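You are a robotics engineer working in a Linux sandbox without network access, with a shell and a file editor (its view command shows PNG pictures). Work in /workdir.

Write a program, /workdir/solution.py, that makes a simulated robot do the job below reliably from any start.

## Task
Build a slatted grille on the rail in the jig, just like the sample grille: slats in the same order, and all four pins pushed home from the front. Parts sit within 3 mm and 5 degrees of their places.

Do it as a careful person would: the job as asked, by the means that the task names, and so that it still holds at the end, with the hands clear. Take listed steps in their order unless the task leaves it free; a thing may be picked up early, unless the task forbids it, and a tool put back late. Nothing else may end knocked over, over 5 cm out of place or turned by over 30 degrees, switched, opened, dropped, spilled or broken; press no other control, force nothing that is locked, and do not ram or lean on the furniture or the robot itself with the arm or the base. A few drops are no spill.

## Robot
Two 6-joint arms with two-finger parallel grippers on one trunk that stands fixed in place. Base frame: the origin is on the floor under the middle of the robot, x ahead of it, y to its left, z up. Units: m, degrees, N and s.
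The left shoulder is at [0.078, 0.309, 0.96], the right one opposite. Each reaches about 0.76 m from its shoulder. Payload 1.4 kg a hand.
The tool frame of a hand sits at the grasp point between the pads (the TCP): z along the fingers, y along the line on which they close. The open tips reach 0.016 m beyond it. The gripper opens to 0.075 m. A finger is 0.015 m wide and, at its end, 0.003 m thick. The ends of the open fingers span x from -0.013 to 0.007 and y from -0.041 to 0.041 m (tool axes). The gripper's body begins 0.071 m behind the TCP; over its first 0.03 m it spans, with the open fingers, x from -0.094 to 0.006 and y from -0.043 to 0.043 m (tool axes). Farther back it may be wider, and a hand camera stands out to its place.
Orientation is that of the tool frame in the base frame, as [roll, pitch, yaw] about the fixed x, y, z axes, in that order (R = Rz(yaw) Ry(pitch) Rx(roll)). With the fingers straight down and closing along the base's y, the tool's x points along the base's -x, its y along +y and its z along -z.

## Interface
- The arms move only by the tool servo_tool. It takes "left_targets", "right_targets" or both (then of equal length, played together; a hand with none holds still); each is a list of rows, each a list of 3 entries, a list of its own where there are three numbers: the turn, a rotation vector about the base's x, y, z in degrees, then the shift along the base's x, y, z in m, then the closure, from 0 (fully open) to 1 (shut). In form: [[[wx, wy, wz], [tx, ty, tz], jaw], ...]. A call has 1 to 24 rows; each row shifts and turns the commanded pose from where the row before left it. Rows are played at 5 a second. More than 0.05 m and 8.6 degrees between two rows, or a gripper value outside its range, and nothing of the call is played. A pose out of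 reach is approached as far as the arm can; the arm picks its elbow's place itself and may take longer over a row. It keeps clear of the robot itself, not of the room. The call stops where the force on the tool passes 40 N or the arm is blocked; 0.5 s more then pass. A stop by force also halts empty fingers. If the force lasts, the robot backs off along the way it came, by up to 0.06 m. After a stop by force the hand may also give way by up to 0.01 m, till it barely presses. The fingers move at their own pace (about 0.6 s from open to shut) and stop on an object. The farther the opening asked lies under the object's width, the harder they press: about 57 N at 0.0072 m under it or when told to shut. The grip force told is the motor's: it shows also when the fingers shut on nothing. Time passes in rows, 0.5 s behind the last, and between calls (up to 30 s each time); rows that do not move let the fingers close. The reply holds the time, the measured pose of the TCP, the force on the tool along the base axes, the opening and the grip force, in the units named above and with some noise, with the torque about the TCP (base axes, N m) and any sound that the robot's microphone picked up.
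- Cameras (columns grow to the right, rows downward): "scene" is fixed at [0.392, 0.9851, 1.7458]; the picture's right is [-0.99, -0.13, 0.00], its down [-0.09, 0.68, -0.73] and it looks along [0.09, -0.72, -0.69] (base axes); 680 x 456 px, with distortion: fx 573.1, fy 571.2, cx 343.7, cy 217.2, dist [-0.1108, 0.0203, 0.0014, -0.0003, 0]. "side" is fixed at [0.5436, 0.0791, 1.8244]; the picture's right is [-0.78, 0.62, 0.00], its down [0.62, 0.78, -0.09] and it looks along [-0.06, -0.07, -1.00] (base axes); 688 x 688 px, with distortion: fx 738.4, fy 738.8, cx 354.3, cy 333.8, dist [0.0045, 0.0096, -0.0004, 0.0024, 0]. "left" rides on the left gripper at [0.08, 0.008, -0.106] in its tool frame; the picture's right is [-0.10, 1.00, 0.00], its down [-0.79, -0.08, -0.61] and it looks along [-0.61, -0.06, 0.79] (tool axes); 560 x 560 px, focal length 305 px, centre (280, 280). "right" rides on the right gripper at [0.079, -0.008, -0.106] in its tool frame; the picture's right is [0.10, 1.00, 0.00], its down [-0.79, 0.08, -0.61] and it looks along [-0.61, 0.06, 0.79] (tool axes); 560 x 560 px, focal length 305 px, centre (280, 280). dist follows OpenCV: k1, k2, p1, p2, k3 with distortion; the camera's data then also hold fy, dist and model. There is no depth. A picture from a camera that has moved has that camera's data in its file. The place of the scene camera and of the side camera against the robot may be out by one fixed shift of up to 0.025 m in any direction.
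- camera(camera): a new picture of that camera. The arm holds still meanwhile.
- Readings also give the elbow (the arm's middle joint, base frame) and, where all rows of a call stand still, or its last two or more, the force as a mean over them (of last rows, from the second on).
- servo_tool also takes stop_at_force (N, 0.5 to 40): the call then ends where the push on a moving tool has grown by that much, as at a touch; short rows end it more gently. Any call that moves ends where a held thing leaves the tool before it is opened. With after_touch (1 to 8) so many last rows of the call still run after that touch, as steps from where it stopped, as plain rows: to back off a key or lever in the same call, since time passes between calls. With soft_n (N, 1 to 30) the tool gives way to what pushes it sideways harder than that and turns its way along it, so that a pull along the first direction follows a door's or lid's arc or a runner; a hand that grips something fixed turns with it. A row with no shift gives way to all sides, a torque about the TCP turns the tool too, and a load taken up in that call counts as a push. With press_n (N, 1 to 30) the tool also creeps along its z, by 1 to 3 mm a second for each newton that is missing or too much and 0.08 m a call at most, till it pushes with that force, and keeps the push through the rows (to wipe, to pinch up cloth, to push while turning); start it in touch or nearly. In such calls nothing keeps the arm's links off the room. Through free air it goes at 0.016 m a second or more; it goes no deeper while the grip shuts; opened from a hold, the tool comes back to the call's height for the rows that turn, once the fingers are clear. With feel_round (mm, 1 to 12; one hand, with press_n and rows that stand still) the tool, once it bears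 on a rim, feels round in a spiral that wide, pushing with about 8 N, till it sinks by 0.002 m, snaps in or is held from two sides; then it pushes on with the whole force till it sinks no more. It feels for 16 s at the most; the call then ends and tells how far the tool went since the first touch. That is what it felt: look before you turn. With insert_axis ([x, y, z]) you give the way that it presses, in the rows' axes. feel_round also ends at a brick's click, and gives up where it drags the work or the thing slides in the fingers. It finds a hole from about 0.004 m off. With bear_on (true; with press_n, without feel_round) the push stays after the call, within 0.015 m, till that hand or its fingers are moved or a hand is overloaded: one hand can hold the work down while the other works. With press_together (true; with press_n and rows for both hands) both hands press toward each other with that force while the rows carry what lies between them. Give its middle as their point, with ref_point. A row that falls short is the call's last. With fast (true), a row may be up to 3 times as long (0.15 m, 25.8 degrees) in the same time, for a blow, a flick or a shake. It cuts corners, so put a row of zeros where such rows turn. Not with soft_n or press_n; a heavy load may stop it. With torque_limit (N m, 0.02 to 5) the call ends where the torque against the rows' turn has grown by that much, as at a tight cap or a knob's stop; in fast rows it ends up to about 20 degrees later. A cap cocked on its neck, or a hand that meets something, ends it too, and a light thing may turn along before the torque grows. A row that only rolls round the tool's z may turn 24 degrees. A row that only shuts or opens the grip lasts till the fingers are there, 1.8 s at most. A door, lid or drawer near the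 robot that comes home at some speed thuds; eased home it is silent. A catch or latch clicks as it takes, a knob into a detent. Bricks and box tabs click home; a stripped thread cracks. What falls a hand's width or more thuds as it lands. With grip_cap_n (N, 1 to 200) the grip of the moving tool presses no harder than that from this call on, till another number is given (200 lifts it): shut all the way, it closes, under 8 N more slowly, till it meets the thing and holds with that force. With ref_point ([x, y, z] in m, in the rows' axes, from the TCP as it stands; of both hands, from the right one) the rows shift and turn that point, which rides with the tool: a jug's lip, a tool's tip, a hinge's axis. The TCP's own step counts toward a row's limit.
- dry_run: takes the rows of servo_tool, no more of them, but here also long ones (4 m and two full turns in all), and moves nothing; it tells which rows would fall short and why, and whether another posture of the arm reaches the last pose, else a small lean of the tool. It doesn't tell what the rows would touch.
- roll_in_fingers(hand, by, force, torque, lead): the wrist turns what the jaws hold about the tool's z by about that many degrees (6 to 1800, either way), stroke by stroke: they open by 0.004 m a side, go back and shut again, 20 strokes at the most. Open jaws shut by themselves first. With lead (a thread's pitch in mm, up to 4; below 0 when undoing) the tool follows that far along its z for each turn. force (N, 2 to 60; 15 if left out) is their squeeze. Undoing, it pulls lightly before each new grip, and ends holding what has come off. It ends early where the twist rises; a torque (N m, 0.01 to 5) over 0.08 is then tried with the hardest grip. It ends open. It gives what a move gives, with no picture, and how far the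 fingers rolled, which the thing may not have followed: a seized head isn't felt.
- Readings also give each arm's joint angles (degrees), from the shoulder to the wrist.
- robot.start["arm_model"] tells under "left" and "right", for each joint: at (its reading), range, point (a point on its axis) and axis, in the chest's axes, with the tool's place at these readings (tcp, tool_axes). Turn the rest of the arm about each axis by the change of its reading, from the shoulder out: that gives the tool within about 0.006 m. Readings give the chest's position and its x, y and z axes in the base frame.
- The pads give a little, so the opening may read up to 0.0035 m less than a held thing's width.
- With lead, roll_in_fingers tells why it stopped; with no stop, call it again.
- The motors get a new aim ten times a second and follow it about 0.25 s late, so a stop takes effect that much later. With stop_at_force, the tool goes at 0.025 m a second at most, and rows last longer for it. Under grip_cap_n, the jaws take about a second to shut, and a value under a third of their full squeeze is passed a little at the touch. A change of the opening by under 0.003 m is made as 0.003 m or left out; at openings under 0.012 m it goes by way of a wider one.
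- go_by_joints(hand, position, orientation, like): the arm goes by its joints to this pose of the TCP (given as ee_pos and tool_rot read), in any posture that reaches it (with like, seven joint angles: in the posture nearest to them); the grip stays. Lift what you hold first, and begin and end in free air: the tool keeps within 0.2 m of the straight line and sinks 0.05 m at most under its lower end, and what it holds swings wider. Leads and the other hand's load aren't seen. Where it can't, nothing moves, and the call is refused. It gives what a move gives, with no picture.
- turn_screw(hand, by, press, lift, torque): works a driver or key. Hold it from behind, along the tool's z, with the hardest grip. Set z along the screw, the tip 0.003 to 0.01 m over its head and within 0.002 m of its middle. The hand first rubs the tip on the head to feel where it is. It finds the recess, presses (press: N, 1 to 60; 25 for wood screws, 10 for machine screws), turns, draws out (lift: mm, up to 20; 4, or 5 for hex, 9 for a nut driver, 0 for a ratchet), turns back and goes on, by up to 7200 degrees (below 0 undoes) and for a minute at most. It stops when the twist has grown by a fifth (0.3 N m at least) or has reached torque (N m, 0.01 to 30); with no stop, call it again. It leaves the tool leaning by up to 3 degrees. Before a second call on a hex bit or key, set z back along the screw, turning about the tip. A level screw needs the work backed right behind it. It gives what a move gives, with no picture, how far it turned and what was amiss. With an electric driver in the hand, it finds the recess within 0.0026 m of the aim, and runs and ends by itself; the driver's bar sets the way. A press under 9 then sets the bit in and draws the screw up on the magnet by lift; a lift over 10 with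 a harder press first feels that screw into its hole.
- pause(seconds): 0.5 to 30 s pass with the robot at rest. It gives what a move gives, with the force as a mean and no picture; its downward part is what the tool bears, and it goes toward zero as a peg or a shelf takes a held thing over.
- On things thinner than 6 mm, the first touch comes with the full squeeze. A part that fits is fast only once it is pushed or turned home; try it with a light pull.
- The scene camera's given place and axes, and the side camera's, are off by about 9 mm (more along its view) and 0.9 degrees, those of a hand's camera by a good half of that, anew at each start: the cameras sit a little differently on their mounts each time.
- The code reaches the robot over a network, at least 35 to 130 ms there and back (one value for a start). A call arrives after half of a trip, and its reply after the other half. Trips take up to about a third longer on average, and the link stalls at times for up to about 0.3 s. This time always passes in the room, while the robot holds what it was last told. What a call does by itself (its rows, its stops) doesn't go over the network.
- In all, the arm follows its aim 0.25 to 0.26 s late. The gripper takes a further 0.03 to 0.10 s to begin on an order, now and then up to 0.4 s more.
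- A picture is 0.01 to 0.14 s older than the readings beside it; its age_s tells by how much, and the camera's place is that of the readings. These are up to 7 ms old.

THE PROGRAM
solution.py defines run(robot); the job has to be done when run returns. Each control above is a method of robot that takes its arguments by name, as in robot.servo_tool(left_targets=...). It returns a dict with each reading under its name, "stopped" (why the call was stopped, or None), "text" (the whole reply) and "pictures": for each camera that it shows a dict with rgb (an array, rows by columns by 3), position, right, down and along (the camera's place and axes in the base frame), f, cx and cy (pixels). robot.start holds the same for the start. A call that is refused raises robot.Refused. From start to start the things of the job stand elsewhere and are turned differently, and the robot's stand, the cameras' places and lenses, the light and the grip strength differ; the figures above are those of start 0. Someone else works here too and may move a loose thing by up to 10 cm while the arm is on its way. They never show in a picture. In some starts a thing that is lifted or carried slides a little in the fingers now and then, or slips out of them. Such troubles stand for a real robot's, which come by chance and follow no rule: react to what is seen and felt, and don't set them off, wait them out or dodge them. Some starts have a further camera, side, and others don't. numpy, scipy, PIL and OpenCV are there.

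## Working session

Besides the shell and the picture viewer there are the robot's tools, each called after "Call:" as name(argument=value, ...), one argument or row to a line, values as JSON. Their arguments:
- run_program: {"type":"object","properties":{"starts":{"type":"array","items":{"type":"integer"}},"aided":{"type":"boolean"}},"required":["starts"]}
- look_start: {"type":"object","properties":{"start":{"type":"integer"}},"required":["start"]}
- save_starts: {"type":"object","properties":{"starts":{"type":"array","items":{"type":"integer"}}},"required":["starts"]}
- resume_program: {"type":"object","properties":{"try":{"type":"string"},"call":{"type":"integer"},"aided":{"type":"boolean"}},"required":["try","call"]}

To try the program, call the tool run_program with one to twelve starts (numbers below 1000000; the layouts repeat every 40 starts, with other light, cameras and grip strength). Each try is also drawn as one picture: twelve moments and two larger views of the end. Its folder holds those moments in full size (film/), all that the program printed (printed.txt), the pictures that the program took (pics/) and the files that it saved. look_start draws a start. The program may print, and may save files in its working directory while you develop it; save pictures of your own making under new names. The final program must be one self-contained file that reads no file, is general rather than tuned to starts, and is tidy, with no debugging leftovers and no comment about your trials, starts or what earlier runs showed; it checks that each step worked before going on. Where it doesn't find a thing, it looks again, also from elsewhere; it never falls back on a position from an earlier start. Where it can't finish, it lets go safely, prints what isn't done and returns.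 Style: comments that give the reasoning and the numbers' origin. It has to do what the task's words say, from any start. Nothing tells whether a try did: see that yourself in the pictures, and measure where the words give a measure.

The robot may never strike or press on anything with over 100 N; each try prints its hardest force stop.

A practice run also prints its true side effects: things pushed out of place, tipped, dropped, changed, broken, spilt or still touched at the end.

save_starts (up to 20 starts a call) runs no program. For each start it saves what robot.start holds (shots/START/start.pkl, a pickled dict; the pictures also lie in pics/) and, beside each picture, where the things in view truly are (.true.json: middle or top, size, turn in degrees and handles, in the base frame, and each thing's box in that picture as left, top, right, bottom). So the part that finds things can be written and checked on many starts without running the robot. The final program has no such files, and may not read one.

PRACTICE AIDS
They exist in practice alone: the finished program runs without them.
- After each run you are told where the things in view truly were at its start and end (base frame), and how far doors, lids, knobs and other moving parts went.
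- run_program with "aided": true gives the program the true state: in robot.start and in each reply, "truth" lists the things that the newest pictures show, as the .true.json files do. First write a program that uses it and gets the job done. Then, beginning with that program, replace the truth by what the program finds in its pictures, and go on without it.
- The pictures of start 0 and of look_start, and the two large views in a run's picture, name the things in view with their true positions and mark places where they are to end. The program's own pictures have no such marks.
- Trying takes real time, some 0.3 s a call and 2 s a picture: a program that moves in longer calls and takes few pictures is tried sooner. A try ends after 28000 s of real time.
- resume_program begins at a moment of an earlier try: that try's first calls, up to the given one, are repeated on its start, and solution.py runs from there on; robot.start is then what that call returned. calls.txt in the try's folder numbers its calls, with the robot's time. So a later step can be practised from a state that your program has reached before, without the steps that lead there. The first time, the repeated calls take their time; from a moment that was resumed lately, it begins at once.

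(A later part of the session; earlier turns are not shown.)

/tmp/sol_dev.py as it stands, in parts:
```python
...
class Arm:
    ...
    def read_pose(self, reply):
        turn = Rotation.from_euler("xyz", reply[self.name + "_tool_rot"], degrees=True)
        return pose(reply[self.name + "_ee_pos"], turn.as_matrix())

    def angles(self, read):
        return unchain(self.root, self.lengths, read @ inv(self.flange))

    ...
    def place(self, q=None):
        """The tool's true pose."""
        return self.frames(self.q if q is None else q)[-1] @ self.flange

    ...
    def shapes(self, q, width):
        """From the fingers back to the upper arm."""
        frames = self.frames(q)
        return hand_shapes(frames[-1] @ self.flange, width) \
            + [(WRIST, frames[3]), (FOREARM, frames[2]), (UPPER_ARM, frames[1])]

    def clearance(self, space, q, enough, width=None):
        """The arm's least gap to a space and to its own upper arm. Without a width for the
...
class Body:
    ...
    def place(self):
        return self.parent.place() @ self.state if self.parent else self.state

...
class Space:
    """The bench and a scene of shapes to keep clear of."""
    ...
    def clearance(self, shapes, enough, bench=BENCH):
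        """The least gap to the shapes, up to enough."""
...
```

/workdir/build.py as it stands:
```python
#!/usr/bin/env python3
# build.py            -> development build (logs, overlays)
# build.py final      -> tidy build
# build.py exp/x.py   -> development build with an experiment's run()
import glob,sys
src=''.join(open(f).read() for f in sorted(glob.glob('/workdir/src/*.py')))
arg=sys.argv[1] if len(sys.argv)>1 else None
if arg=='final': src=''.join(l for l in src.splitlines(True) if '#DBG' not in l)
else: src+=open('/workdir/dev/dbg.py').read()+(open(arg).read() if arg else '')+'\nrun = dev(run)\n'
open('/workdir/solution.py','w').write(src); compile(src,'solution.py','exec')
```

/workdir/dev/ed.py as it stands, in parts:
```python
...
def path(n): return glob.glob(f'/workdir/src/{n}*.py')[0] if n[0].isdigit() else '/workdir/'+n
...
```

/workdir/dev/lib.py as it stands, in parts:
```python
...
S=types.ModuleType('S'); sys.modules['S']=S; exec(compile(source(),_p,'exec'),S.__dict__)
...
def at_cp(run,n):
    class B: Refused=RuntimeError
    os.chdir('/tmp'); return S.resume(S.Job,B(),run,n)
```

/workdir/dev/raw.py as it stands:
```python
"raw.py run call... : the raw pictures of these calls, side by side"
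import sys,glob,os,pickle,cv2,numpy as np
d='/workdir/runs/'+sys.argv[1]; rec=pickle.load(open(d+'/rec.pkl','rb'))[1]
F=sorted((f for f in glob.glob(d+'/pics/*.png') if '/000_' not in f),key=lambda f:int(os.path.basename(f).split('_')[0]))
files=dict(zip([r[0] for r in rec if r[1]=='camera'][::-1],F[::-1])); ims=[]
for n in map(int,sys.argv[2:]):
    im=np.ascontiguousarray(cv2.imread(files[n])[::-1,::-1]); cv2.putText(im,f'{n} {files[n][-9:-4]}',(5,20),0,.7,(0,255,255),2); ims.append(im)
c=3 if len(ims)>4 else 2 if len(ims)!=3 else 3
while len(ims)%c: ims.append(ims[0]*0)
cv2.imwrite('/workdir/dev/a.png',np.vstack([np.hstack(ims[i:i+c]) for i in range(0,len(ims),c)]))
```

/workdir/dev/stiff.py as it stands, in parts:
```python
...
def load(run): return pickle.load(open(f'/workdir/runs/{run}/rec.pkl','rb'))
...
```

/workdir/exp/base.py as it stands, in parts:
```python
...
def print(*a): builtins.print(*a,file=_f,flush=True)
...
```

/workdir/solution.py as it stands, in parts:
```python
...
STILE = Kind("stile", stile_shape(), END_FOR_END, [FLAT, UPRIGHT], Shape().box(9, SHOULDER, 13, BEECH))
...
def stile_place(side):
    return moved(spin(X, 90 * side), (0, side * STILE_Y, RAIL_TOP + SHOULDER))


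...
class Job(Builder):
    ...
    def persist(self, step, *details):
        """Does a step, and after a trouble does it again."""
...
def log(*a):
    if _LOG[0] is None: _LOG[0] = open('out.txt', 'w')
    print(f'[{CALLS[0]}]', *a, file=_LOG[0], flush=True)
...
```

View /workdir/dev/a.png

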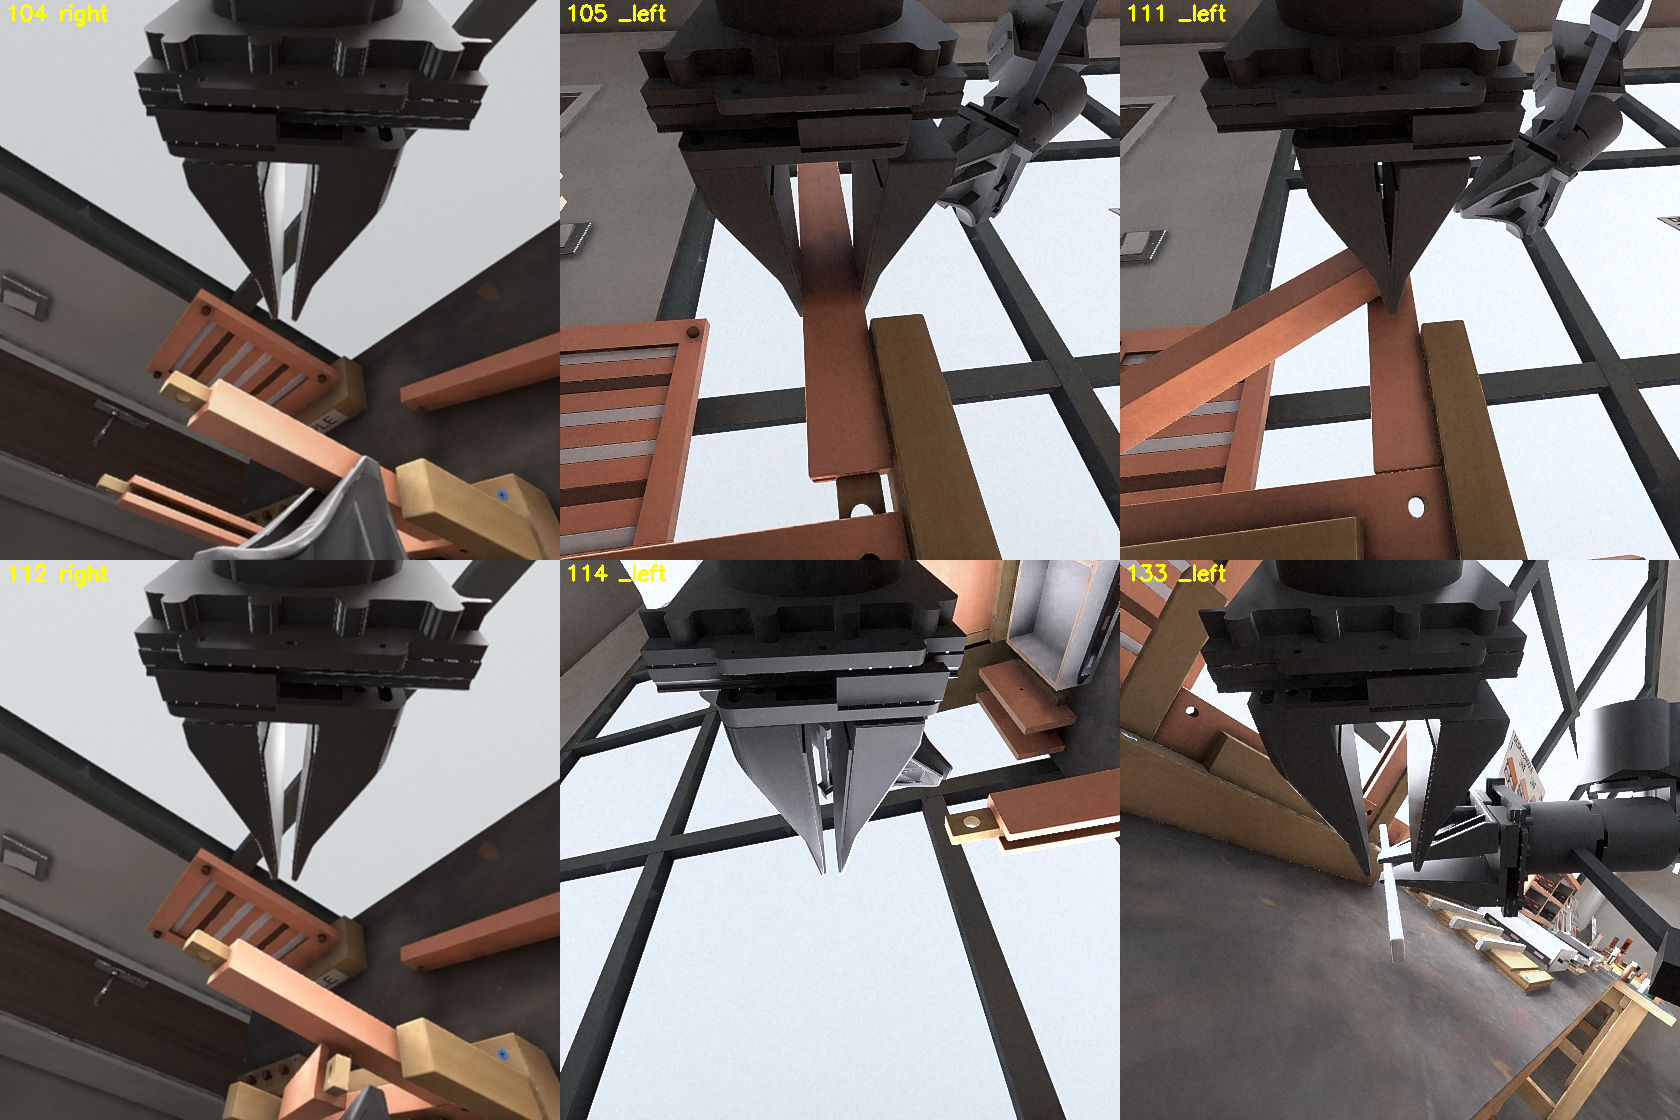

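```bash
cd /workdir && cat > dev/near.py <<'EOF'
"near.py run cp first last: least gap of each arm to each built part at the readings of these calls"
import sys; sys.path.insert(0,'/workdir/dev')
from lib import *
run,cp,a,b=sys.argv[1],*map(int,sys.argv[2:5])
c=at_cp(run,cp); rec=pickle.load(open(f'/workdir/runs/{run}/rec.pkl','rb'))[1]
for n,name,k,r in rec:
    if a<=n<=b and name=='servo_tool':
        out=[]
        for arm in c.arms:
            q=arm.angles(arm.read_pose(r))
            for p in c.parts:
                if p.built and p.kind is S.STILE: out.append((arm.name[0],'L' if p.home[1,3]>0 else 'R',round(1000*S.Space([(p.shape,p.place())]).clearance(arm.shapes(q,r[arm.name+'_gripper_width']),.2,bench=-1))))
        print(n,r['time_s'],out,[l for l in r['text'].splitlines() if 'ound' in l or 'heard' in l])
EOF
./py dev/near.py 030_start126 87 95 113; ./py - <<'EOF'
import pickle,glob
for d in sorted(glob.glob('/workdir/runs/030_*')):
    rec=pickle.load(open(d+'/rec.pkl','rb'))[1]
    print(d[-3:],[(n,[l[:70] for l in r['text'].splitlines() if any(w in l for w in ('ound','thud','click'))]) for n,name,k,r in rec if any(w in r.get('text','') for w in ('sound','thud','click'))])
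EOF
./rg 030_start129 128 180 120
```

```text
95 199.7 [('l', 'L', 91), ('r', 'L', 200)] []
96 203.5 [('l', 'L', 91), ('r', 'L', 200)] []
99 207.5 [('l', 'L', 111), ('r', 'L', 200)] []
100 209.9 [('l', 'L', 111), ('r', 'L', 200)] []
101 212.3 [('l', 'L', 112), ('r', 'L', 200)] []
102 215.7 [('l', 'L', 112), ('r', 'L', 200)] []
103 216.9 [('l', 'L', 112), ('r', 'L', 200)] []
106 219.1 [('l', 'L', 111), ('r', 'L', 200)] []
107 221.4 [('l', 'L', 111), ('r', 'L', 200)] []
108 222.9 [('l', 'L', 111), ('r', 'L', 200)] []
109 224.7 [('l', 'L', 112), ('r', 'L', 200)] []
110 225.7 [('l', 'L', 112), ('r', 'L', 200)] []
113 234.4 [('l', 'L', 81), ('r', 'L', 200)] []
120 []
121 []
122 []
123 []
125 []
126 []
127 []
129 []
133 []
137 []
142 []
148 []
[128] mv r 6 t=272 err [ 2. -0.2 -3.3] F [0.6, 2.5, -2.3] w 21.0 0.0 
[130] pic l cam [-0.8 -1. 0.1 0.2 -0. -0. ] ji:0.93 besl:1.00 besl:0.96 besl:1.00 besl:1.00 whsl:0.99 whsl:0.95 whsl:0.9
[130] pic r cam [ 0.5 -0.9 -0.4 0.1 0. 0.1] besl:0.86 besl:0.95 besl:0.96 besl:0.97 whsl:0.98
[131] mv r 23 t=279 err [ 2. 0.3 -0.5] F [0.6, 0.0, -0.4] w 21.0 0.1 
[132] mv l 24 t=285 err [-3.1 -1.3 -3.1] F [-6.2, 3.8, -1.9] w 12.0 59.0 
[133] mv l 12 t=288 err [-0.5 2. 2.1] F [0.0, 1.6, 3.3] w 12.0 59.0 
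[133] view right cost 7.5
[134] mv r 14 t=292 err [-1.4 -1.9 0.3] F [-5.5, -1.1, -4.4] w 5.7 0.0 
[136] SURPRISE 0.66 [0.73 0.69 0.37 0.69 0.74]
[136] pic l cam [ 2.4 -4.4 0.1 0.2 -0.2 -0.1] ji:0.93 st:0.06 st:0.95 tora:0.99 whsl:0.97 wasl:0.98 wasl:0.96
[136] pic r cam [ 1.3 0.4 0.1 -0. 0.3 0. ] ji:1.00 st:0.13 st:0.96 tora:1.00 whsl:0.99 wasl:0.79 pi:1.00 pi:1.00 pi:0.98
[137] mv l 5 t=296 err [-0.7 0.6 1.4] F [0.4, 0.3, 3.4] w 12.0 59.1 
[138] mv l 10 t=299 err [-1.1 0.8 -1.9] F [1.8, -0.9, -2.2] w 12.0 59.0 
[138] settle [-1.1 0.8 -2. ]
[139] mv l 9 t=301 err [-0.1 1.5 -3. ] F [-5.0, 5.4, 1.3] w 12.0 59.0 
[139] settle [ 0.8 0.9 -1.5]
[140] mv l 14 t=305 err [0.1 0.9 2.9] F [0.4, -1.5, 2.3] w 12.0 59.4 
[140] PECK 0 [0. 0. 0.] [0. 0. 0.] [ -0.3 1.7 -19.2]
[141] mv l 3 t=306 err [-0.8 0.8 -1.8] F [3.8, -4.5, -3.5] w 12.0 58.9 
[143] pic l cam [ 0.4 0.6 -0.2 -0. -0.1 0. ] ji:0.91 st:0.10 st:0.95 tora:0.99 whsl:0.82
[143] pic r cam [ 0.2 -0.3 0.1 -0. 0.1 -0. ] ji:0.96 st:0.22 st:0.90 tora:1.00 besl:0.80 besl:0.92 whsl:0.93 wasl:0.88 p
[143] SEEN [ -2.5 -0.1 -13.5]
[144] mv l 6 t=310 err [-0.4 0.9 0.1] F [-0.5, 1.1, 3.0] w 12.0 58.2 
[145] mv l 4 t=312 err [-0.6 -0.5 0.9] F [1.9, -1.8, -1.1] w 12.0 59.3 
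[146] mv l 14 t=315 err [-0.5 1.2 -1.1] F [0.3, -0.6, -0.2] w 12.0 59.0 
[146] PECK 0 [0. 0. 0.] [0. 0. 0.] [ -0.2 1.7 -14.1]
[147] mv l 3 t=316 err [-1.1 1.3 -5.3] F [-0.3, 1.5, 0.6] w 12.0 59.2 
[149] pic l cam [ 0.8 -1.4 -0.1 0.1 0. -0. ] ji:0.82 st:0.18 st:0.93 tora:0.99 whsl:0.51
[149] pic r cam [-0.1 -0.3 0.1 0. -0. -0. ] ji:0.88 st:0.21 st:0.93 tora:0.91 besl:0.81 besl:0.94 whsl:0.78 wasl:0.89 pi
[149] confirm white slat 0.65 0.65 [-0.2 -2.8 -0.3 -0.1 -0.2 -0.1]
[149] SEEN [ -0.9 2.7 -13.3]
[150] mv l 6 t=321 err [-0.9 0.9 0.3] F [-0.4, 0.6, -0.3] w 12.0 58.8 
[151] mv l 21 t=326 err [ 2.3 -1.5 8.3] F [2.0, -0.3, 3.7] w 12.0 58.8 
[152] mv l 9 t=328 err [1.5 0.2 0.5] F [-1.5, 5.1, 4.1] w 12.0 58.7 
[152] SINK 1 [[2.8, -0.5, 1.6], [1.9, -0.5, 2.0]]
[153] mv l 1 t=329 err [ 2.1 -0.5 5.9] F [0.7, 1.0, 0.5] w 17.0 0.0 
[154] mv l 6 t=331 err [ 0.2 2. -5.7] F [1.4, -1.6, -2.5] w 17.0 0.0 
[155] mv l 1 t=332 err [-0.2 2.1 -5.4] F [0.9, -1.1, -2.1] w 0.0 45.3 
[156] SURPRISE 0.72 [0.75 0.76 0.76 0.76 0.76]
[156] pic l cam [ 1.5 -2.9 -0.9 0.3 0.2 -0.1] ji:0.74 st:0.02 st:0.98 whsl:0.95
[157] pic r cam [ 0.1 -0.4 -0. 0. 0. -0. ] ji:0.78 st:0.14 st:0.92 tora:0.92 besl:0.75 besl:0.98 whsl:0.45 wasl:0.86 pi:
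[157] confirm white slat 0.71 0.93 [ 3.1 -1.7 -0.1 -0.5 -0.7 -3.6]
[157] pic l cam [ 0. -0. -0. -0.1 -0. -0. ] ji:0.76 st:0.03 st:0.99 whsl:0.99
[157] pic r cam [-0. -0.1 -0. -0. 0. -0. ] ji:0.81 st:0.14 st:0.92 tora:0.93 besl:0.75 besl:0.98 whsl:0.92 wasl:0.85 pi:
[157] PROUD white slat 0.94 [[6.8, -1.8, -0.5], [0.8, -1.6, 0.3]]
[157] view left cost 1.1
[158] mv l 6 t=343 err [-1.7 2. -4.5] F [4.9, -5.5, -3.8] w 6.0 0.1 
[159] pic l cam [-0.6 0.1 -0. -0. -0.3 0.1] ji:0.70 st:0.00 st:0.96 tora:0.99 whsl:0.88 whsl:1.00 whsl:0.91 wasl:0.82 wa
[159] PROUD white slat 0.87 [[0.5, -0.1, 2.4], [-0.3, -0.1, 0.7]]
[159] PUSH left 6.3 [ 0.55 0.12 -0.82] [-37. -45. 66. 43. 25. 63.]
[160] mv l 11 t=349 err [-0.6 -1.4 5. ] F [4.8, -5.6, 1.8] w 0.0 45.2 
[161] pic l cam [ 0.5 -0.6 -0.2 0. 0. 0.1] ji:0.93 st:0.04 tora:0.57 besl:1.00 whsl:0.06
[162] mv l 11 t=355 err [-0.5 0.3 0.3] F [0.2, 0.6, 0.5] w 0.0 44.9 
[162] settle [-0.7 0.1 0.2]
[163] mv l 5 t=356 err [-0.3 -0.4 1.7] F [-7.5, 7.4, 0.4] w 0.0 45.2 
[164] mv l 9 t=359 err [-3.5 2.3 -7.3] F [-0.9, 0.7, -1.9] w 0.0 45.8 
[164] PUSHED [-3.5 2.4 -7.2]
[165] mv l 5 t=360 err [-1.6 0.2 -6.6] F [4.4, -5.2, -0.6] w 0.0 45.3 
[166] mv l 2 t=361 err [-1.4 0.6 -6.7] F [0.3, 1.0, -1.4] w 0.0 44.9 
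[167] pic l cam [ 0.2 -2.1 -0.4 0.1 -0. -0.1] ji:0.83 st:0.01 tora:1.00 besl:1.00 whsl:0.00
[168] pic r cam [ 0.2 -0.5 -0.2 0. 0. -0. ] ji:0.80 st:0.07 st:0.91 tora:0.89 wasl:0.81 pi:0.99 pi:0.98 pi:0.97
[168] confirm white slat 0.0 0.27 [ 0.5 2. 11.2 5.8 0.3 -2.7]
[168] PROUD white slat 0.0 [[-0.0, -0.0, 1.0], [0.0, 0.0, 1.0]]
[168] view left cost 0.9
[169] mv l 10 t=370 err [-0.6 0. -2.3] F [0.7, -1.2, -0.7] w 6.0 0.1 
[170] pic l cam [-0.7 0.3 0.2 -0. -0.2 0. ] ji:0.89 st:0.10 st:0.99 tora:0.96 whsl:0.68 wasl:0.90 wasl:0.94
[170] confirm white slat 0.68 0.76 [ 2. -0.3 -1. 1. -1.9 0.9]
[170] PROUD white slat 0.68 [[0.8, -0.1, 3.4], [-0.5, -0.1, 1.4]]
[170] PUSH left 5.0 [ 0.52 0.03 -0.85] [-35. -47. 68. 42. 19. 62.]
[171] mv l 9 t=374 err [ 6.6 0.2 29.2] F [-5.1, 1.8, 5.6] w 0.0 44.6 
[171] TROUBLE the left arm was stopped on its way leave>see_home>push>travel
[171] CHECKPOINT trouble
[172] mv l 9 t=377 err [ -3.8 4.7 -20.1] F [1.2, -1.1, 3.7] w 0.0 45.1 
[173] pic l cam [ 0.9 -1.7 -1.2 0.3 0.1 0. ] ji:0.79 st:0.01 st:0.85 tora:0.92 besl:1.00 besl:0.97 whsl:0.00
[174] pic r cam [ 0.1 -0.4 -0.2 0. 0. -0. ] ji:0.86 st:0.08 st:0.89 tora:0.96 whsl:0.79 wasl:0.84 pi:0.98 pi:0.98 pi:0.9
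[174] confirm white slat 0.35 0.44 [ 1.1 -0. 5.8 -1.1 -0.4 -3.6]
[174] PROUD white slat 0.35 [[1.0, -0.0, 3.8], [0.4, -0.0, 3.6]]
[174] view left cost 0.6
[175] mv l 7 t=384 err [ -5.3 1. -26.8] F [2.4, -1.7, -1.2] w 6.0 0.1 
[175] TROUBLE the left arm was stopped on its way see_home>proud>view>travel
[175] CHECKPOINT trouble
[176] pic l cam [-0.2 -0.8 -0.1 0.1 0. -0.1] ji:0.96 st:1.00 whsl:0.83 whsl:0.99 whsl:1.00 whsl:0.91 wasl:0.82
[177] pic r cam [ 0.1 -0.3 -0.1 0. 0. -0. ] ji:0.67 st:0.09 st:0.87 tora:0.87 besl:0.83 besl:0.89 whsl:0.38 wasl:0.87 pi
[177] confirm white slat 0.65 0.89 [ 4. -0.8 -1.3 -0.6 -0.8 -2.5]
[177] pic l cam [-0. -0. 0. 0. 0. -0.] ji:0.96 st:0.99 whsl:0.94 whsl:0.99 whsl:1.00 whsl:0.91 wasl:0.82
[177] pic r cam [ 0. -0.1 0. -0. 0. -0. ] ji:0.69 st:0.09 st:0.86 tora:0.87 besl:0.83 besl:0.88 whsl:0.87 wasl:0.86 pi:0
[177] PROUD white slat 0.91 [[6.6, -0.9, 0.2], [1.1, -0.7, -0.1]]
[177] view left cost 0.6
[178] mv l 4 t=390 err [-3. -1. -7.6] F [4.7, -4.7, -2.1] w 6.0 0.1 
[179] pic l cam [-0.6 -0.2 0. 0.1 -0.1 -0.1] ji:0.98 st:0.04 st:0.60 whsl:0.71 whsl:0.73 whsl:0.99 whsl:0.83 wasl:0.83 w
[179] confirm white slat 0.7 0.83 [0.9 0.7 1.1 0.5 3.8 0.3]
[179] PROUD white slat 0.7 [[0.1, -0.0, 2.3], [0.0, -0.0, 1.0]]
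[179] PUSH left 6.3 [ 0.61 0.06 -0.79] [-37. -48. 73. 34. 25. 59.]
[180] mv l 7 t=394 err [-1.4 -1.2 1.1] F [0.2, 1.1, -0.2] w 0.0 45.2 
```

```bash
cd /workdir && ./rg 030_start129 48 128 110 | grep -E "st:|SET|PICK|PASS|SEEN" | sed -E 's/cam \[[^]]*\]//; s/ (besl|whsl|wasl|pi|tora):[0-9.]*//g' | tr '\n' ';' | cut -c1-2500; ls runs/030_start129/cp*; ./py dev/near.py 030_start129 $(ls runs/030_start129/cp* | sed 's/.*cp//;s/.pkl//' | sort -n | sed -n 2p) 74 135 | awk '{print $1,$5,$8}' | tr '\n' ' '
```

```text
[49] pic r  ji:0.85 st:1.00 ;[53] pic r  ji:0.89 st:0.93 st:0.96 w;[53] PICK stile right 1.5 [ 5.1 0. 0. -69.3 -69.3 69.3] [ 52. -39. 69. 56. 1. -40.];[56] pic r  ji:0.96 st:1.00 st:0.95;[60] pic r  ji:1.00 st:1.00 st:0.95;[66] pic r  ji:0.62 st:0.99;[66] pic l  ji:0.95 st:0.92 st:0.94;[73] pic r  ji:0.92 st:0.97;[73] pic l  ji:0.95 st:0.94 st:0.91;[73] SEEN [ 0.8 -0.8 -9.8];[79] pic l  ji:0.95 st:0.97 st:0.95;[80] pic r  ji:0.91 st:0.71;[80] SET stile;[80] PICK stile left 2.0 [-5.1 -0. 0. 69.3 69.3 69.3] [-36. -33. 58. 64. -0. 36.];[83] pic l  ji:0.88 st:1.00;[87] pic l  ji:0.86 st:0.99;[91] pic l  ji:0.75 st:1.00 st:0.98;[91] pic r  ji:0.88 st:0.88;[100] pic l  ji:0.67 st:0.97;[100] pic r  ji:0.90 st:0.90;[100] SEEN [-2. 0.2 0. ];[105] pic l  ji:0.80 st:0.97;[105] pic r  ji:0.86 st:0.88;[105] SEEN [-0.3 0.6 -9.2];[111] pic l  ji:0.75 st:0.21 st:0.99;[112] pic r  ji:0.84 st:0.92;[112] SET stile;[112] PICK white slat right 0.7 [ 0.2 45. 12.8 127.3 -127.3 0. ] [ 27. -64. 111. 38. 0. -59.];[119] PASS 11.2 [0.39 0.12 0.79] [-0.9 0.3 -0.3] [1. 0. 0.] 0 [ 64. -48. 109. -26. -6. -100.] [-11. -50. 89. 4;
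runs/030_start129/cp112.pkl
runs/030_start129/cp171.pkl
runs/030_start129/cp175.pkl
runs/030_start129/cp203.pkl
runs/030_start129/cp256.pkl
runs/030_start129/cp301.pkl
runs/030_start129/cp355.pkl
runs/030_start129/cp362.pkl
runs/030_start129/cp494.pkl
runs/030_start129/cp53.pkl
runs/030_start129/cp593.pkl
runs/030_start129/cp627.pkl
runs/030_start129/cp80.pkl
74 94), -2)] 75 94), -1)] 76 94), 6)] 77 94), 10)] 78 94), 11)] 81 94), 200)] 82 41), 200)] 84 41), 200)] 85 44), 200)] 86 45), 200)] 88 94), 200)] 89 94), 200)] 92 113), 200)] 93 112), 200)] 94 112), 200)] 95 112), 200)] 96 114), 200)] 97 114), 200)] 98 112), 200)] 101 114), 200)] 102 115), 200)] 103 112), 200)] 106 112), 200)] 107 111), 200)] 108 111), 200)] 109 113), 200)] 110 112), 200)] 113 200), 200)] 114 200), 184)] 116 200), 182)] 117 200), 182)] 118 200), 182)] 120 200), 90)] 121 37), 91)] 122 35), 91)] 125 20), 91)] 126 19), 91)] 127 19), 90)] 128 19), 99)] 131 19), 200)] 132 40), 200)] 133 54), 200)] 134 54), 135)] 
```

View /workdir/runs/030_start129/film.png

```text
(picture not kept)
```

```bash
cd /workdir && ./py dev/raw.py 030_start129 80 91 100 105 111 136
```

```text
(no output)
```

View /workdir/dev/a.png

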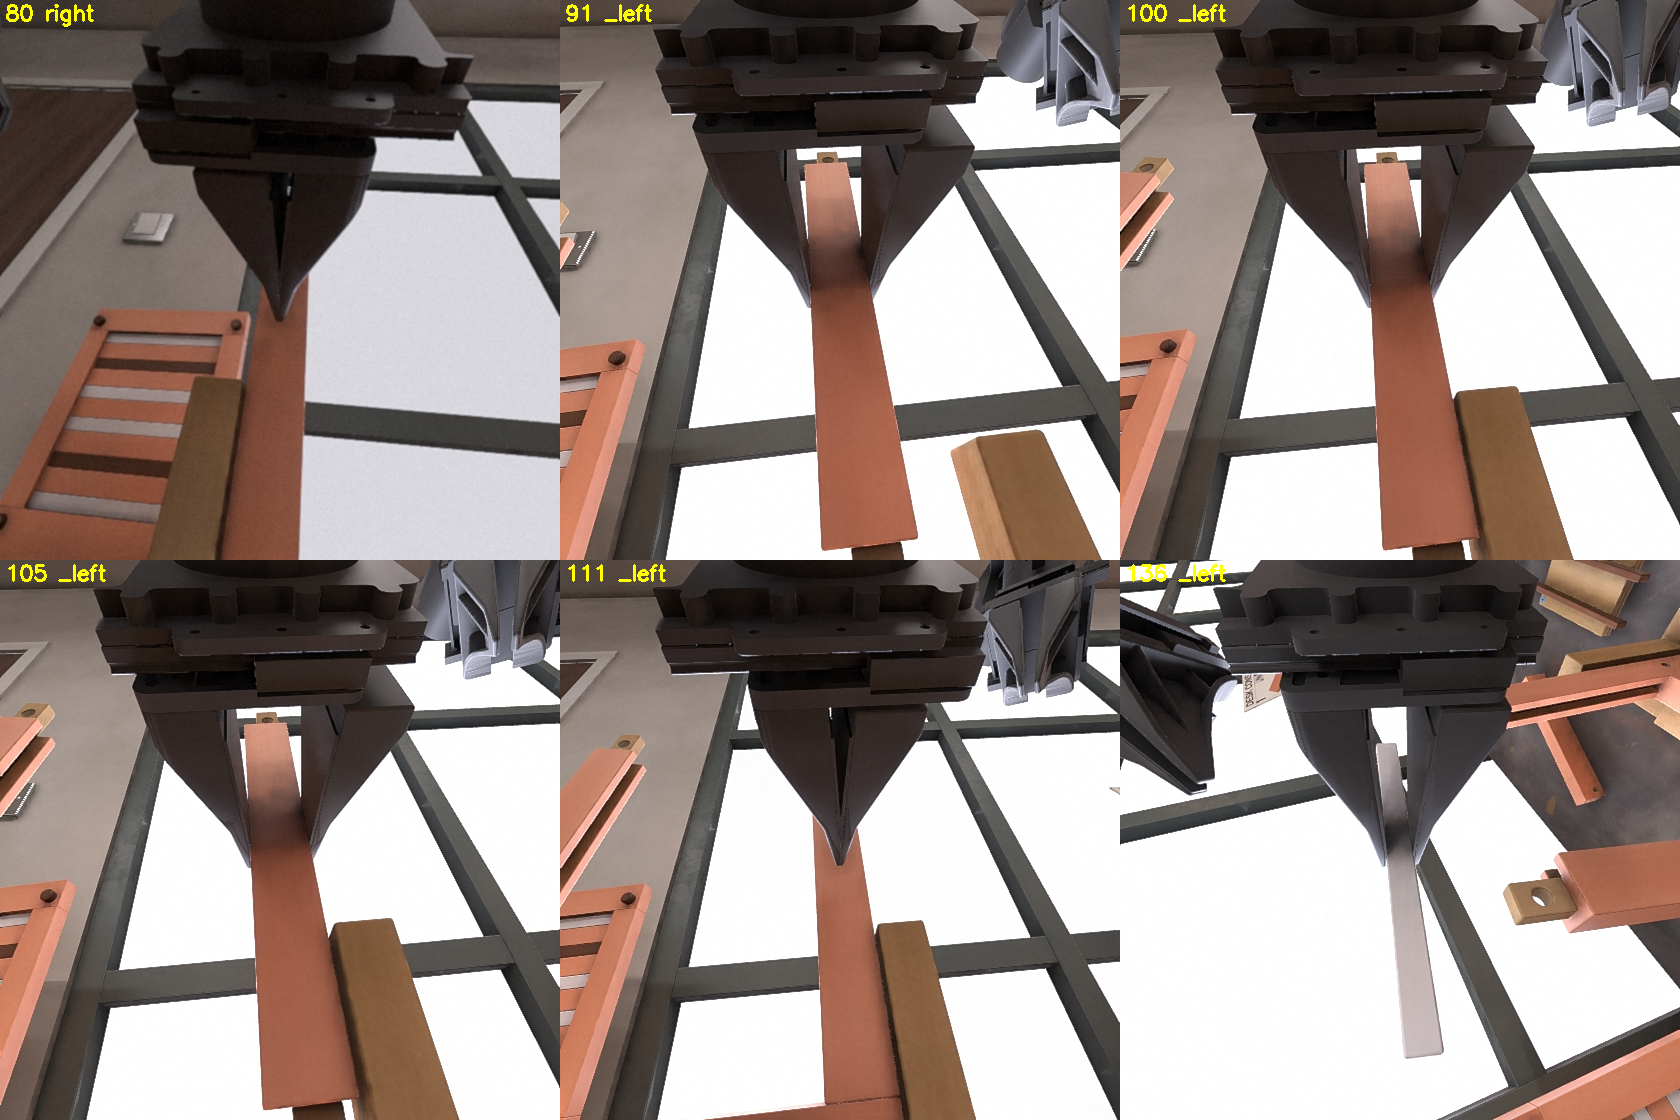

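```bash
cd /workdir && ./py dev/raw.py 030_start129 135 157 159 179
```

```text
(no output)
```

View /workdir/dev/a.png

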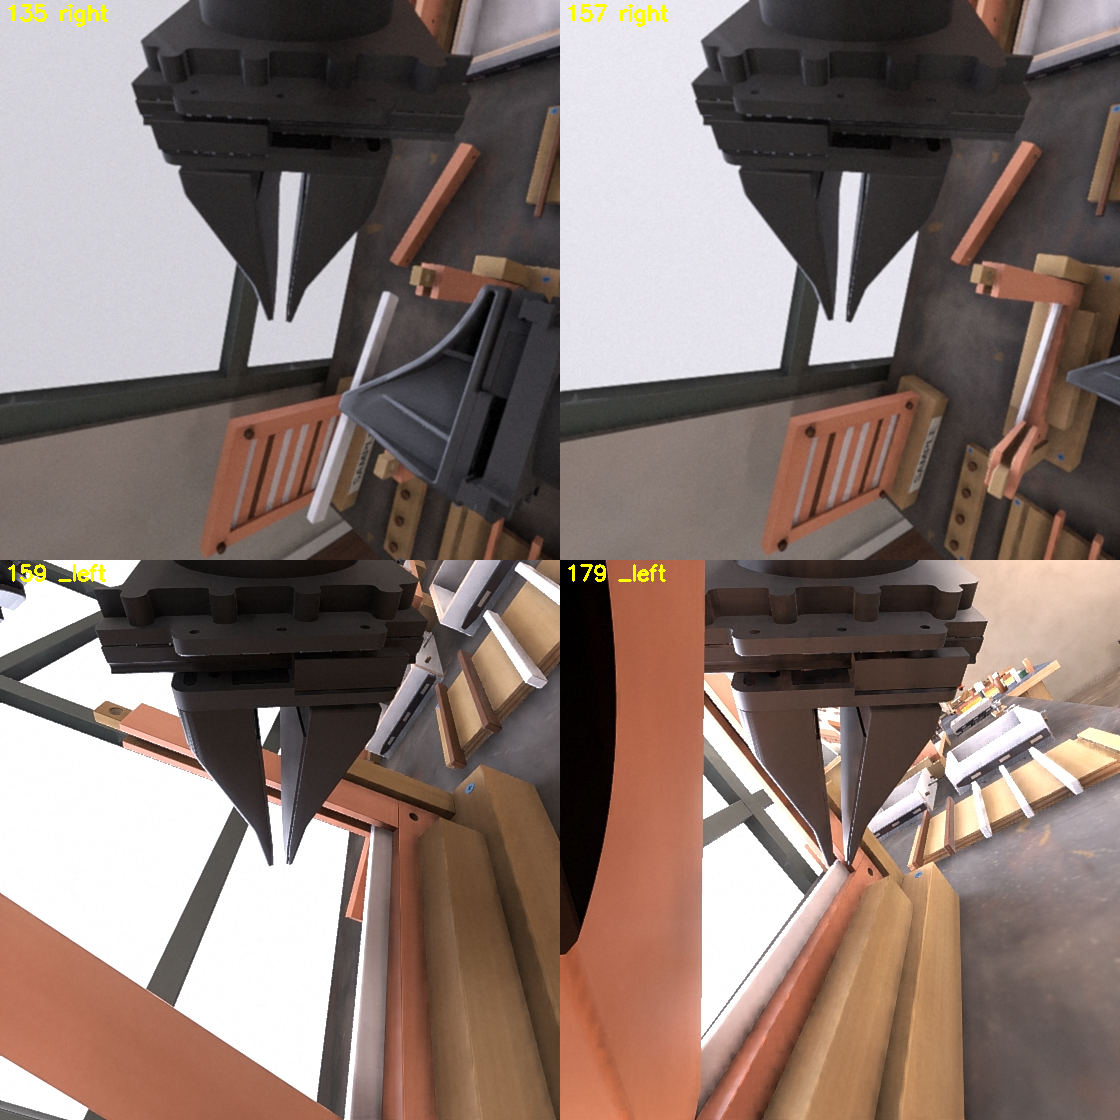

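```bash
cd /workdir && cat > exp/stiles.py <<'EOF'
def main(robot):
    class Watch:
        start, Refused, last = robot.start, robot.Refused, {}
        camera = staticmethod(lambda **k: robot.camera(**k))
        def servo_tool(s, **k):
            r = robot.servo_tool(**k)
            if s.on:
                T = robot.robot.camera(camera='scene').get('truth', [])
                now = [(t['name'], t['centre'], t.get('tilt'), t.get('turn')) for t in T if 'stile' in t['name'] or 'rail' in t['name']]
                log('TRUTH', [e for e in now if e not in s.last]); s.last = now
            return r
    w = Watch(); w.on = False
    job = Job(w)
    job.persist(job.find_fixtures); job.persist(job.find_parts); w.on = True
    for side in (1, -1): job.persist(job.add, STILE, stile_place(side), job.set_stile)
run = main
EOF
cp solution.py /tmp/solution_030.py; ./build.py exp/stiles.py; tail -3 solution.py
```

```text
run = main

run = dev(run)
```

Call:
run_program(
  starts=[126,129,137],
  aided=true,
)

```text
start 126: the program ran to its end; ended at 76 s after 36 calls; force stops 0; side effects: none; picture: runs/031_start126/film.png
truly, at the start (base frame, m): grille stile middle [0.361, 0.119, 0.749], turned -7.0 degrees; grille stile middle [0.441, 0.059, 0.749], turned 10.0 degrees; white slat middle [0.355, -0.2, 0.754], turned -90.0 degrees; beech slat middle [0.355, 0.34, 0.758], turned -90.0 degrees; walnut slat middle [0.507, -0.2, 0.754], turned -90.0 degrees; beech slat middle [0.393, 0.34, 0.758], turned -90.0 degrees; white slat middle [0.393, -0.2, 0.754], turned -90.0 degrees; beech slat middle [0.431, 0.34, 0.758], turned -90.0 degrees; white slat middle [0.431, -0.2, 0.754], turned -90.0 degrees; beech slat middle [0.469, 0.34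, 0.758], turned -90.0 degrees; walnut slat middle [0.545, -0.2, 0.754], turned -90.0 degrees; beech slat middle [0.507, 0.34, 0.758], turned -90.0 degrees; white slat middle [0.469, -0.2, 0.754], turned -90.0 degrees; top grille rail middle [0.68, -0.064, 0.756], turned -99.0 degrees; walnut pin middle [0.62, 0.408, 0.757], turned -90.0 degrees; walnut pin middle [0.62, 0.363, 0.757], turned -90.0 degrees
truly, at the end (base frame, m): grille stile middle [0.361, 0.119, 0.749], turned -7.0 degrees; grille stile middle [0.441, 0.059, 0.749], turned 10.0 degrees; white slat middle [0.355, -0.2, 0.754], turned -90.0 degrees; beech slat middle [0.355, 0.34, 0.758], turned -90.0 degrees; walnut slat middle [0.507, -0.2, 0.754], turned -90.0 degrees; beech slat middle [0.393, 0.34, 0.758], turned -90.0 degrees; white slat middle [0.393, -0.2, 0.754], turned -90.0 degrees; beech slat middle [0.431, 0.34, 0.758], turned -90.0 degrees; white slat middle [0.431, -0.2, 0.754], turned -90.0 degrees; beech slat middle [0.469, 0.34, 0.758], turned -90.0 degrees; walnut slat middle [0.545, -0.2, 0.754], turned -90.0 degrees; beech slat middle [0.507, 0.34, 0.758], turned -90.0 degrees; white slat middle [0.469, -0.2, 0.754], turned -90.0 degrees; top grille rail middle [0.68, -0.064, 0.756], turned -99.0 degrees; walnut pin middle [0.62, 0.408, 0.757], turned -90.0 degrees; walnut pin middle [0.62, 0.363, 0.757], turned -90.0 degrees
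 e not in s.last]); s.last = now
                                    ^^^^^^^^^^^^^^^
TypeError: unhashable type: 'list'

start 129: the program ran to its end; ended at 71 s after 35 calls; force stops 0; side effects: none; picture: runs/031_start129/film.png
truly, at the start (base frame, m): grille stile middle [0.356, 0.007, 0.749], turned 6.0 degrees; grille stile middle [0.437, 0.066, 0.749], turned 15.0 degrees; white slat middle [0.355, -0.25, 0.754], turned -90.0 degrees; beech slat middle [0.355, 0.29, 0.758], turned -90.0 degrees; walnut slat middle [0.507, -0.25, 0.754], turned -90.0 degrees; beech slat middle [0.393, 0.29, 0.758], turned -90.0 degrees; white slat middle [0.393, -0.25, 0.754], turned -90.0 degrees; beech slat middle [0.431, 0.29, 0.758], turned -90.0 degrees; white slat middle [0.431, -0.25, 0.754], turned -90.0 degrees; beech slat middle [0.469, 0.29, 0.758], turned -90.0 degrees; walnut slat middle [0.545, -0.25, 0.754], turned -90.0 degrees; beech slat middle [0.507, 0.29, 0.758], turned -90.0 degrees; white slat middle [0.469, -0.25, 0.754], turned -90.0 degrees; top grille rail middle [0.682, -0.178, 0.756], turned 68.0 degrees; walnut pin middle [0.62, 0.358, 0.757], turned -90.0 degrees; walnut pin middle [0.62, 0.313, 0.757], turned -90.0 degrees
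truly, at the end (base frame, m): grille stile middle [0.356, 0.007, 0.749], turned 6.0 degrees; grille stile middle [0.437, 0.066, 0.749], turned 15.0 degrees; white slat middle [0.355, -0.25, 0.754], turned -90.0 degrees; beech slat middle [0.355, 0.29, 0.758], turned -90.0 degrees; walnut slat middle [0.507, -0.25, 0.754], turned -90.0 degrees; beech slat middle [0.393, 0.29, 0.758], turned -90.0 degrees; white slat middle [0.393, -0.25, 0.754], turned -90.0 degrees; beech slat middle [0.431, 0.29, 0.758], turned -90.0 degrees; white slat middle [0.431, -0.25, 0.754], turned -90.0 degrees; beech slat middle [0.469, 0.29, 0.758], turned -90.0 degrees; walnut slat middle [0.545, -0.25, 0.754], turned -90.0 degrees; beech slat middle [0.507, 0.29, 0.758], turned -90.0 degrees; white slat middle [0.469, -0.25, 0.754], turned -90.0 degrees; top grille rail middle [0.682, -0.178, 0.756], turned 68.0 degrees; walnut pin middle [0.62, 0.358, 0.757], turned -90.0 degrees; walnut pin middle [0.62, 0.313, 0.757], turned -90.0 degrees
 e not in s.last]); s.last = now
                                    ^^^^^^^^^^^^^^^
TypeError: unhashable type: 'list'

start 137: the program ran to its end; ended at 97 s after 47 calls; force stops 0; side effects: none; picture: runs/031_start137/film.png
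truly, at the start (base frame, m): grille stile middle [0.304, 0.042, 0.749], turned -12.0 degrees; grille stile middle [0.415, -0.002, 0.749], turned -1.0 degrees; white slat middle [0.305, -0.25, 0.754], turned -90.0 degrees; beech slat middle [0.305, 0.29, 0.758], turned -90.0 degrees; walnut slat middle [0.457, -0.25, 0.754], turned -90.0 degrees; beech slat middle [0.343, 0.29, 0.758], turned -90.0 degrees; white slat middle [0.343, -0.25, 0.754], turned -90.0 degrees; beech slat middle [0.381, 0.29, 0.758], turned -90.0 degrees; white slat middle [0.381, -0.25, 0.754], turned -90.0 degrees; beech slat middle [0.419, 0.29, 0.758], turned -90.0 degrees; walnut slat middle [0.495, -0.25, 0.754], turned -90.0 degrees; beech slat middle [0.457, 0.29, 0.758], turned -90.0 degrees; white slat middle [0.419, -0.25, 0.754], turned -90.0 degrees; top grille rail middle [0.709, -0.12, 0.756], turned -62.0 degrees; walnut pin middle [0.57, 0.358, 0.757], turned -90.0 degrees; walnut pin middle [0.57, 0.313, 0.757], turned -90.0 degrees
truly, at the end (base frame, m): grille stile middle [0.304, 0.042, 0.749], turned -12.0 degrees; grille stile middle [0.415, -0.002, 0.749], turned -1.0 degrees; white slat middle [0.305, -0.25, 0.754], turned -90.0 degrees; beech slat middle [0.305, 0.29, 0.758], turned -90.0 degrees; walnut slat middle [0.457, -0.25, 0.754], turned -90.0 degrees; beech slat middle [0.343, 0.29, 0.758], turned -90.0 degrees; white slat middle [0.343, -0.25, 0.754], turned -90.0 degrees; beech slat middle [0.381, 0.29, 0.758], turned -90.0 degrees; white slat middle [0.381, -0.25, 0.754], turned -90.0 degrees; beech slat middle [0.419, 0.29, 0.758], turned -90.0 degrees; walnut slat middle [0.495, -0.25, 0.754], turned -90.0 degrees; beech slat middle [0.457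, 0.29, 0.758], turned -90.0 degrees; white slat middle [0.419, -0.25, 0.754], turned -90.0 degrees; top grille rail middle [0.709, -0.12, 0.756], turned -62.0 degrees; walnut pin middle [0.57, 0.358, 0.757], turned -90.0 degrees; walnut pin middle [0.57, 0.313, 0.757], turned -90.0 degrees
 e not in s.last]); s.last = now
                                    ^^^^^^^^^^^^^^^
TypeError: unhashable type: 'list'
```

```bash
cd /workdir && sed -i 's/robot.Refused, {}/robot.Refused, []/' exp/stiles.py && ./build.py exp/stiles.py
```

```text
(no output)
```

Call:
run_program(
  starts=[126,129,137],
  aided=true,
)

```text
start 126: the program ran to its end; ended at 174 s after 117 calls; force stops 0; side effects: none; picture: runs/032_start126/film.png
truly, at the start (base frame, m): grille stile middle [0.361, 0.119, 0.749], turned -7.0 degrees; grille stile middle [0.441, 0.059, 0.749], turned 10.0 degrees; white slat middle [0.355, -0.2, 0.754], turned -90.0 degrees; beech slat middle [0.355, 0.34, 0.758], turned -90.0 degrees; walnut slat middle [0.507, -0.2, 0.754], turned -90.0 degrees; beech slat middle [0.393, 0.34, 0.758], turned -90.0 degrees; white slat middle [0.393, -0.2, 0.754], turned -90.0 degrees; beech slat middle [0.431, 0.34, 0.758], turned -90.0 degrees; white slat middle [0.431, -0.2, 0.754], turned -90.0 degrees; beech slat middle [0.469, 0.34, 0.758], turned -90.0 degrees; walnut slat middle [0.545, -0.2, 0.754], turned -90.0 degrees; beech slat middle [0.507, 0.34, 0.758], turned -90.0 degrees; white slat middle [0.469, -0.2, 0.754], turned -90.0 degrees; top grille rail middle [0.68, -0.064, 0.756], turned -99.0 degrees; walnut pin middle [0.62, 0.408, 0.757], turned -90.0 degrees; walnut pin middle [0.62, 0.363, 0.757], turned -90.0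 degrees
truly, at the end (base frame, m): grille stile middle [0.545, 0.157, 0.909], turned -90.0 degrees; grille stile middle [0.545, -0.017, 0.909], turned 90.0 degrees; white slat middle [0.355, -0.2, 0.754], turned -90.0 degrees; beech slat middle [0.355, 0.34, 0.758], turned -90.0 degrees; walnut slat middle [0.507, -0.2, 0.754], turned -90.0 degrees; beech slat middle [0.393, 0.34, 0.758], turned -90.0 degrees; white slat middle [0.393, -0.2, 0.754], turned -90.0 degrees; beech slat middle [0.431, 0.34, 0.758], turned -90.0 degrees; white slat middle [0.431, -0.2, 0.754], turned -90.0 degrees; beech slat middle [0.469, 0.34, 0.758], turned -90.0 degrees; walnut slat middle [0.545, -0.2, 0.754], turned -90.0 degrees; beech slat middle [0.507, 0.34, 0.758], turned -90.0 degrees; white slat middle [0.469, -0.2, 0.754], turned -90.0 degrees; top grille rail middle [0.68, -0.064, 0.756], turned -99.0 degrees; walnut pin middle [0.62, 0.408, 0.757], turned -90.0 degrees; walnut pin middle [0.62, 0.363, 0.757], turned -90.0 degrees

start 129: the program ran to its end; ended at 198 s after 132 calls; force stops 0; side effects: none; picture: runs/032_start129/film.png
truly, at the start (base frame, m): grille stile middle [0.356, 0.007, 0.749], turned 6.0 degrees; grille stile middle [0.437, 0.066, 0.749], turned 15.0 degrees; white slat middle [0.355, -0.25, 0.754], turned -90.0 degrees; beech slat middle [0.355, 0.29, 0.758], turned -90.0 degrees; walnut slat middle [0.507, -0.25, 0.754], turned -90.0 degrees; beech slat middle [0.393, 0.29, 0.758], turned -90.0 degrees; white slat middle [0.393, -0.25, 0.754], turned -90.0 degrees; beech slat middle [0.431, 0.29, 0.758], turned -90.0 degrees; white slat middle [0.431, -0.25, 0.754], turned -90.0 degrees; beech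 slat middle [0.469, 0.29, 0.758], turned -90.0 degrees; walnut slat middle [0.545, -0.25, 0.754], turned -90.0 degrees; beech slat middle [0.507, 0.29, 0.758], turned -90.0 degrees; white slat middle [0.469, -0.25, 0.754], turned -90.0 degrees; top grille rail middle [0.682, -0.178, 0.756], turned 68.0 degrees; walnut pin middle [0.62, 0.358, 0.757], turned -90.0 degrees; walnut pin middle [0.62, 0.313, 0.757], turned -90.0 degrees
truly, at the end (base frame, m): grille stile middle [0.545, 0.107, 0.909], turned -90.0 degrees; grille stile middle [0.544, -0.067, 0.909], turned 90.0 degrees; white slat middle [0.355, -0.25, 0.754], turned -90.0 degrees; beech slat middle [0.355, 0.29, 0.758], turned -90.0 degrees; walnut slat middle [0.507, -0.25, 0.754], turned -90.0 degrees; beech slat middle [0.393, 0.29, 0.758], turned -90.0 degrees; white slat middle [0.393, -0.25, 0.754], turned -90.0 degrees; beech slat middle [0.431, 0.29, 0.758], turned -90.0 degrees; white slat middle [0.431, -0.25, 0.754], turned -90.0 degrees; beech slat middle [0.469, 0.29, 0.758], turned -90.0 degrees; walnut slat middle [0.545, -0.25, 0.754], turned -90.0 degrees; beech slat middle [0.507, 0.29, 0.758], turned -90.0 degrees; white slat middle [0.469, -0.25, 0.754], turned -90.0 degrees; top grille rail middle [0.682, -0.178, 0.756], turned 68.0 degrees; walnut pin middle [0.62, 0.358, 0.757], turned -90.0 degrees; walnut pin middle [0.62, 0.313, 0.757], turned -90.0 degrees

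start 137: the program ran to its end; ended at 189 s after 127 calls; force stops 0; side effects: none; picture: runs/032_start137/film.png
truly, at the start (base frame, m): grille stile middle [0.304, 0.042, 0.749], turned -12.0 degrees; grille stile middle [0.415, -0.002, 0.749], turned -1.0 degrees; white slat middle [0.305, -0.25, 0.754], turned -90.0 degrees; beech slat middle [0.305, 0.29, 0.758], turned -90.0 degrees; walnut slat middle [0.457, -0.25, 0.754], turned -90.0 degrees; beech slat middle [0.343, 0.29, 0.758], turned -90.0 degrees; white slat middle [0.343, -0.25, 0.754], turned -90.0 degrees; beech slat middle [0.381, 0.29, 0.758], turned -90.0 degrees; white slat middle [0.381, -0.25, 0.754], turned -90.0 degrees; beech slat middle [0.419, 0.29, 0.758], turned -90.0 degrees; walnut slat middle [0.495, -0.25, 0.754], turned -90.0 degrees; beech slat middle [0.457, 0.29, 0.758], turned -90.0 degrees; white slat middle [0.419, -0.25, 0.754], turned -90.0 degrees; top grille rail middle [0.709, -0.12, 0.756], turned -62.0 degrees; walnut pin middle [0.57, 0.358, 0.757], turned -90.0 degrees; walnut pin middle [0.57, 0.313, 0.757], turned -90.0 degrees
truly, at the end (base frame, m): grille stile middle [0.495, 0.107, 0.909], turned -90.0 degrees; grille stile middle [0.495, -0.067, 0.909], turned 90.0 degrees; white slat middle [0.305, -0.25, 0.754], turned -90.0 degrees; beech slat middle [0.305, 0.29, 0.758], turned -90.0 degrees; walnut slat middle [0.457, -0.25, 0.754], turned -90.0 degrees; beech slat middle [0.343, 0.29, 0.758], turned -90.0 degrees; white slat middle [0.343, -0.25, 0.754], turned -90.0 degrees; beech slat middle [0.381, 0.29, 0.758], turned -90.0 degrees; white slat middle [0.381, -0.25, 0.754], turned -90.0 degrees; beech slat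 middle [0.419, 0.29, 0.758], turned -90.0 degrees; walnut slat middle [0.495, -0.25, 0.754], turned -90.0 degrees; beech slat middle [0.457, 0.29, 0.758], turned -90.0 degrees; white slat middle [0.419, -0.25, 0.754], turned -90.0 degrees; top grille rail middle [0.709, -0.12, 0.756], turned -62.0 degrees; walnut pin middle [0.57, 0.358, 0.757], turned -90.0 degrees; walnut pin middle [0.57, 0.313, 0.757], turned -90.0 degrees
```

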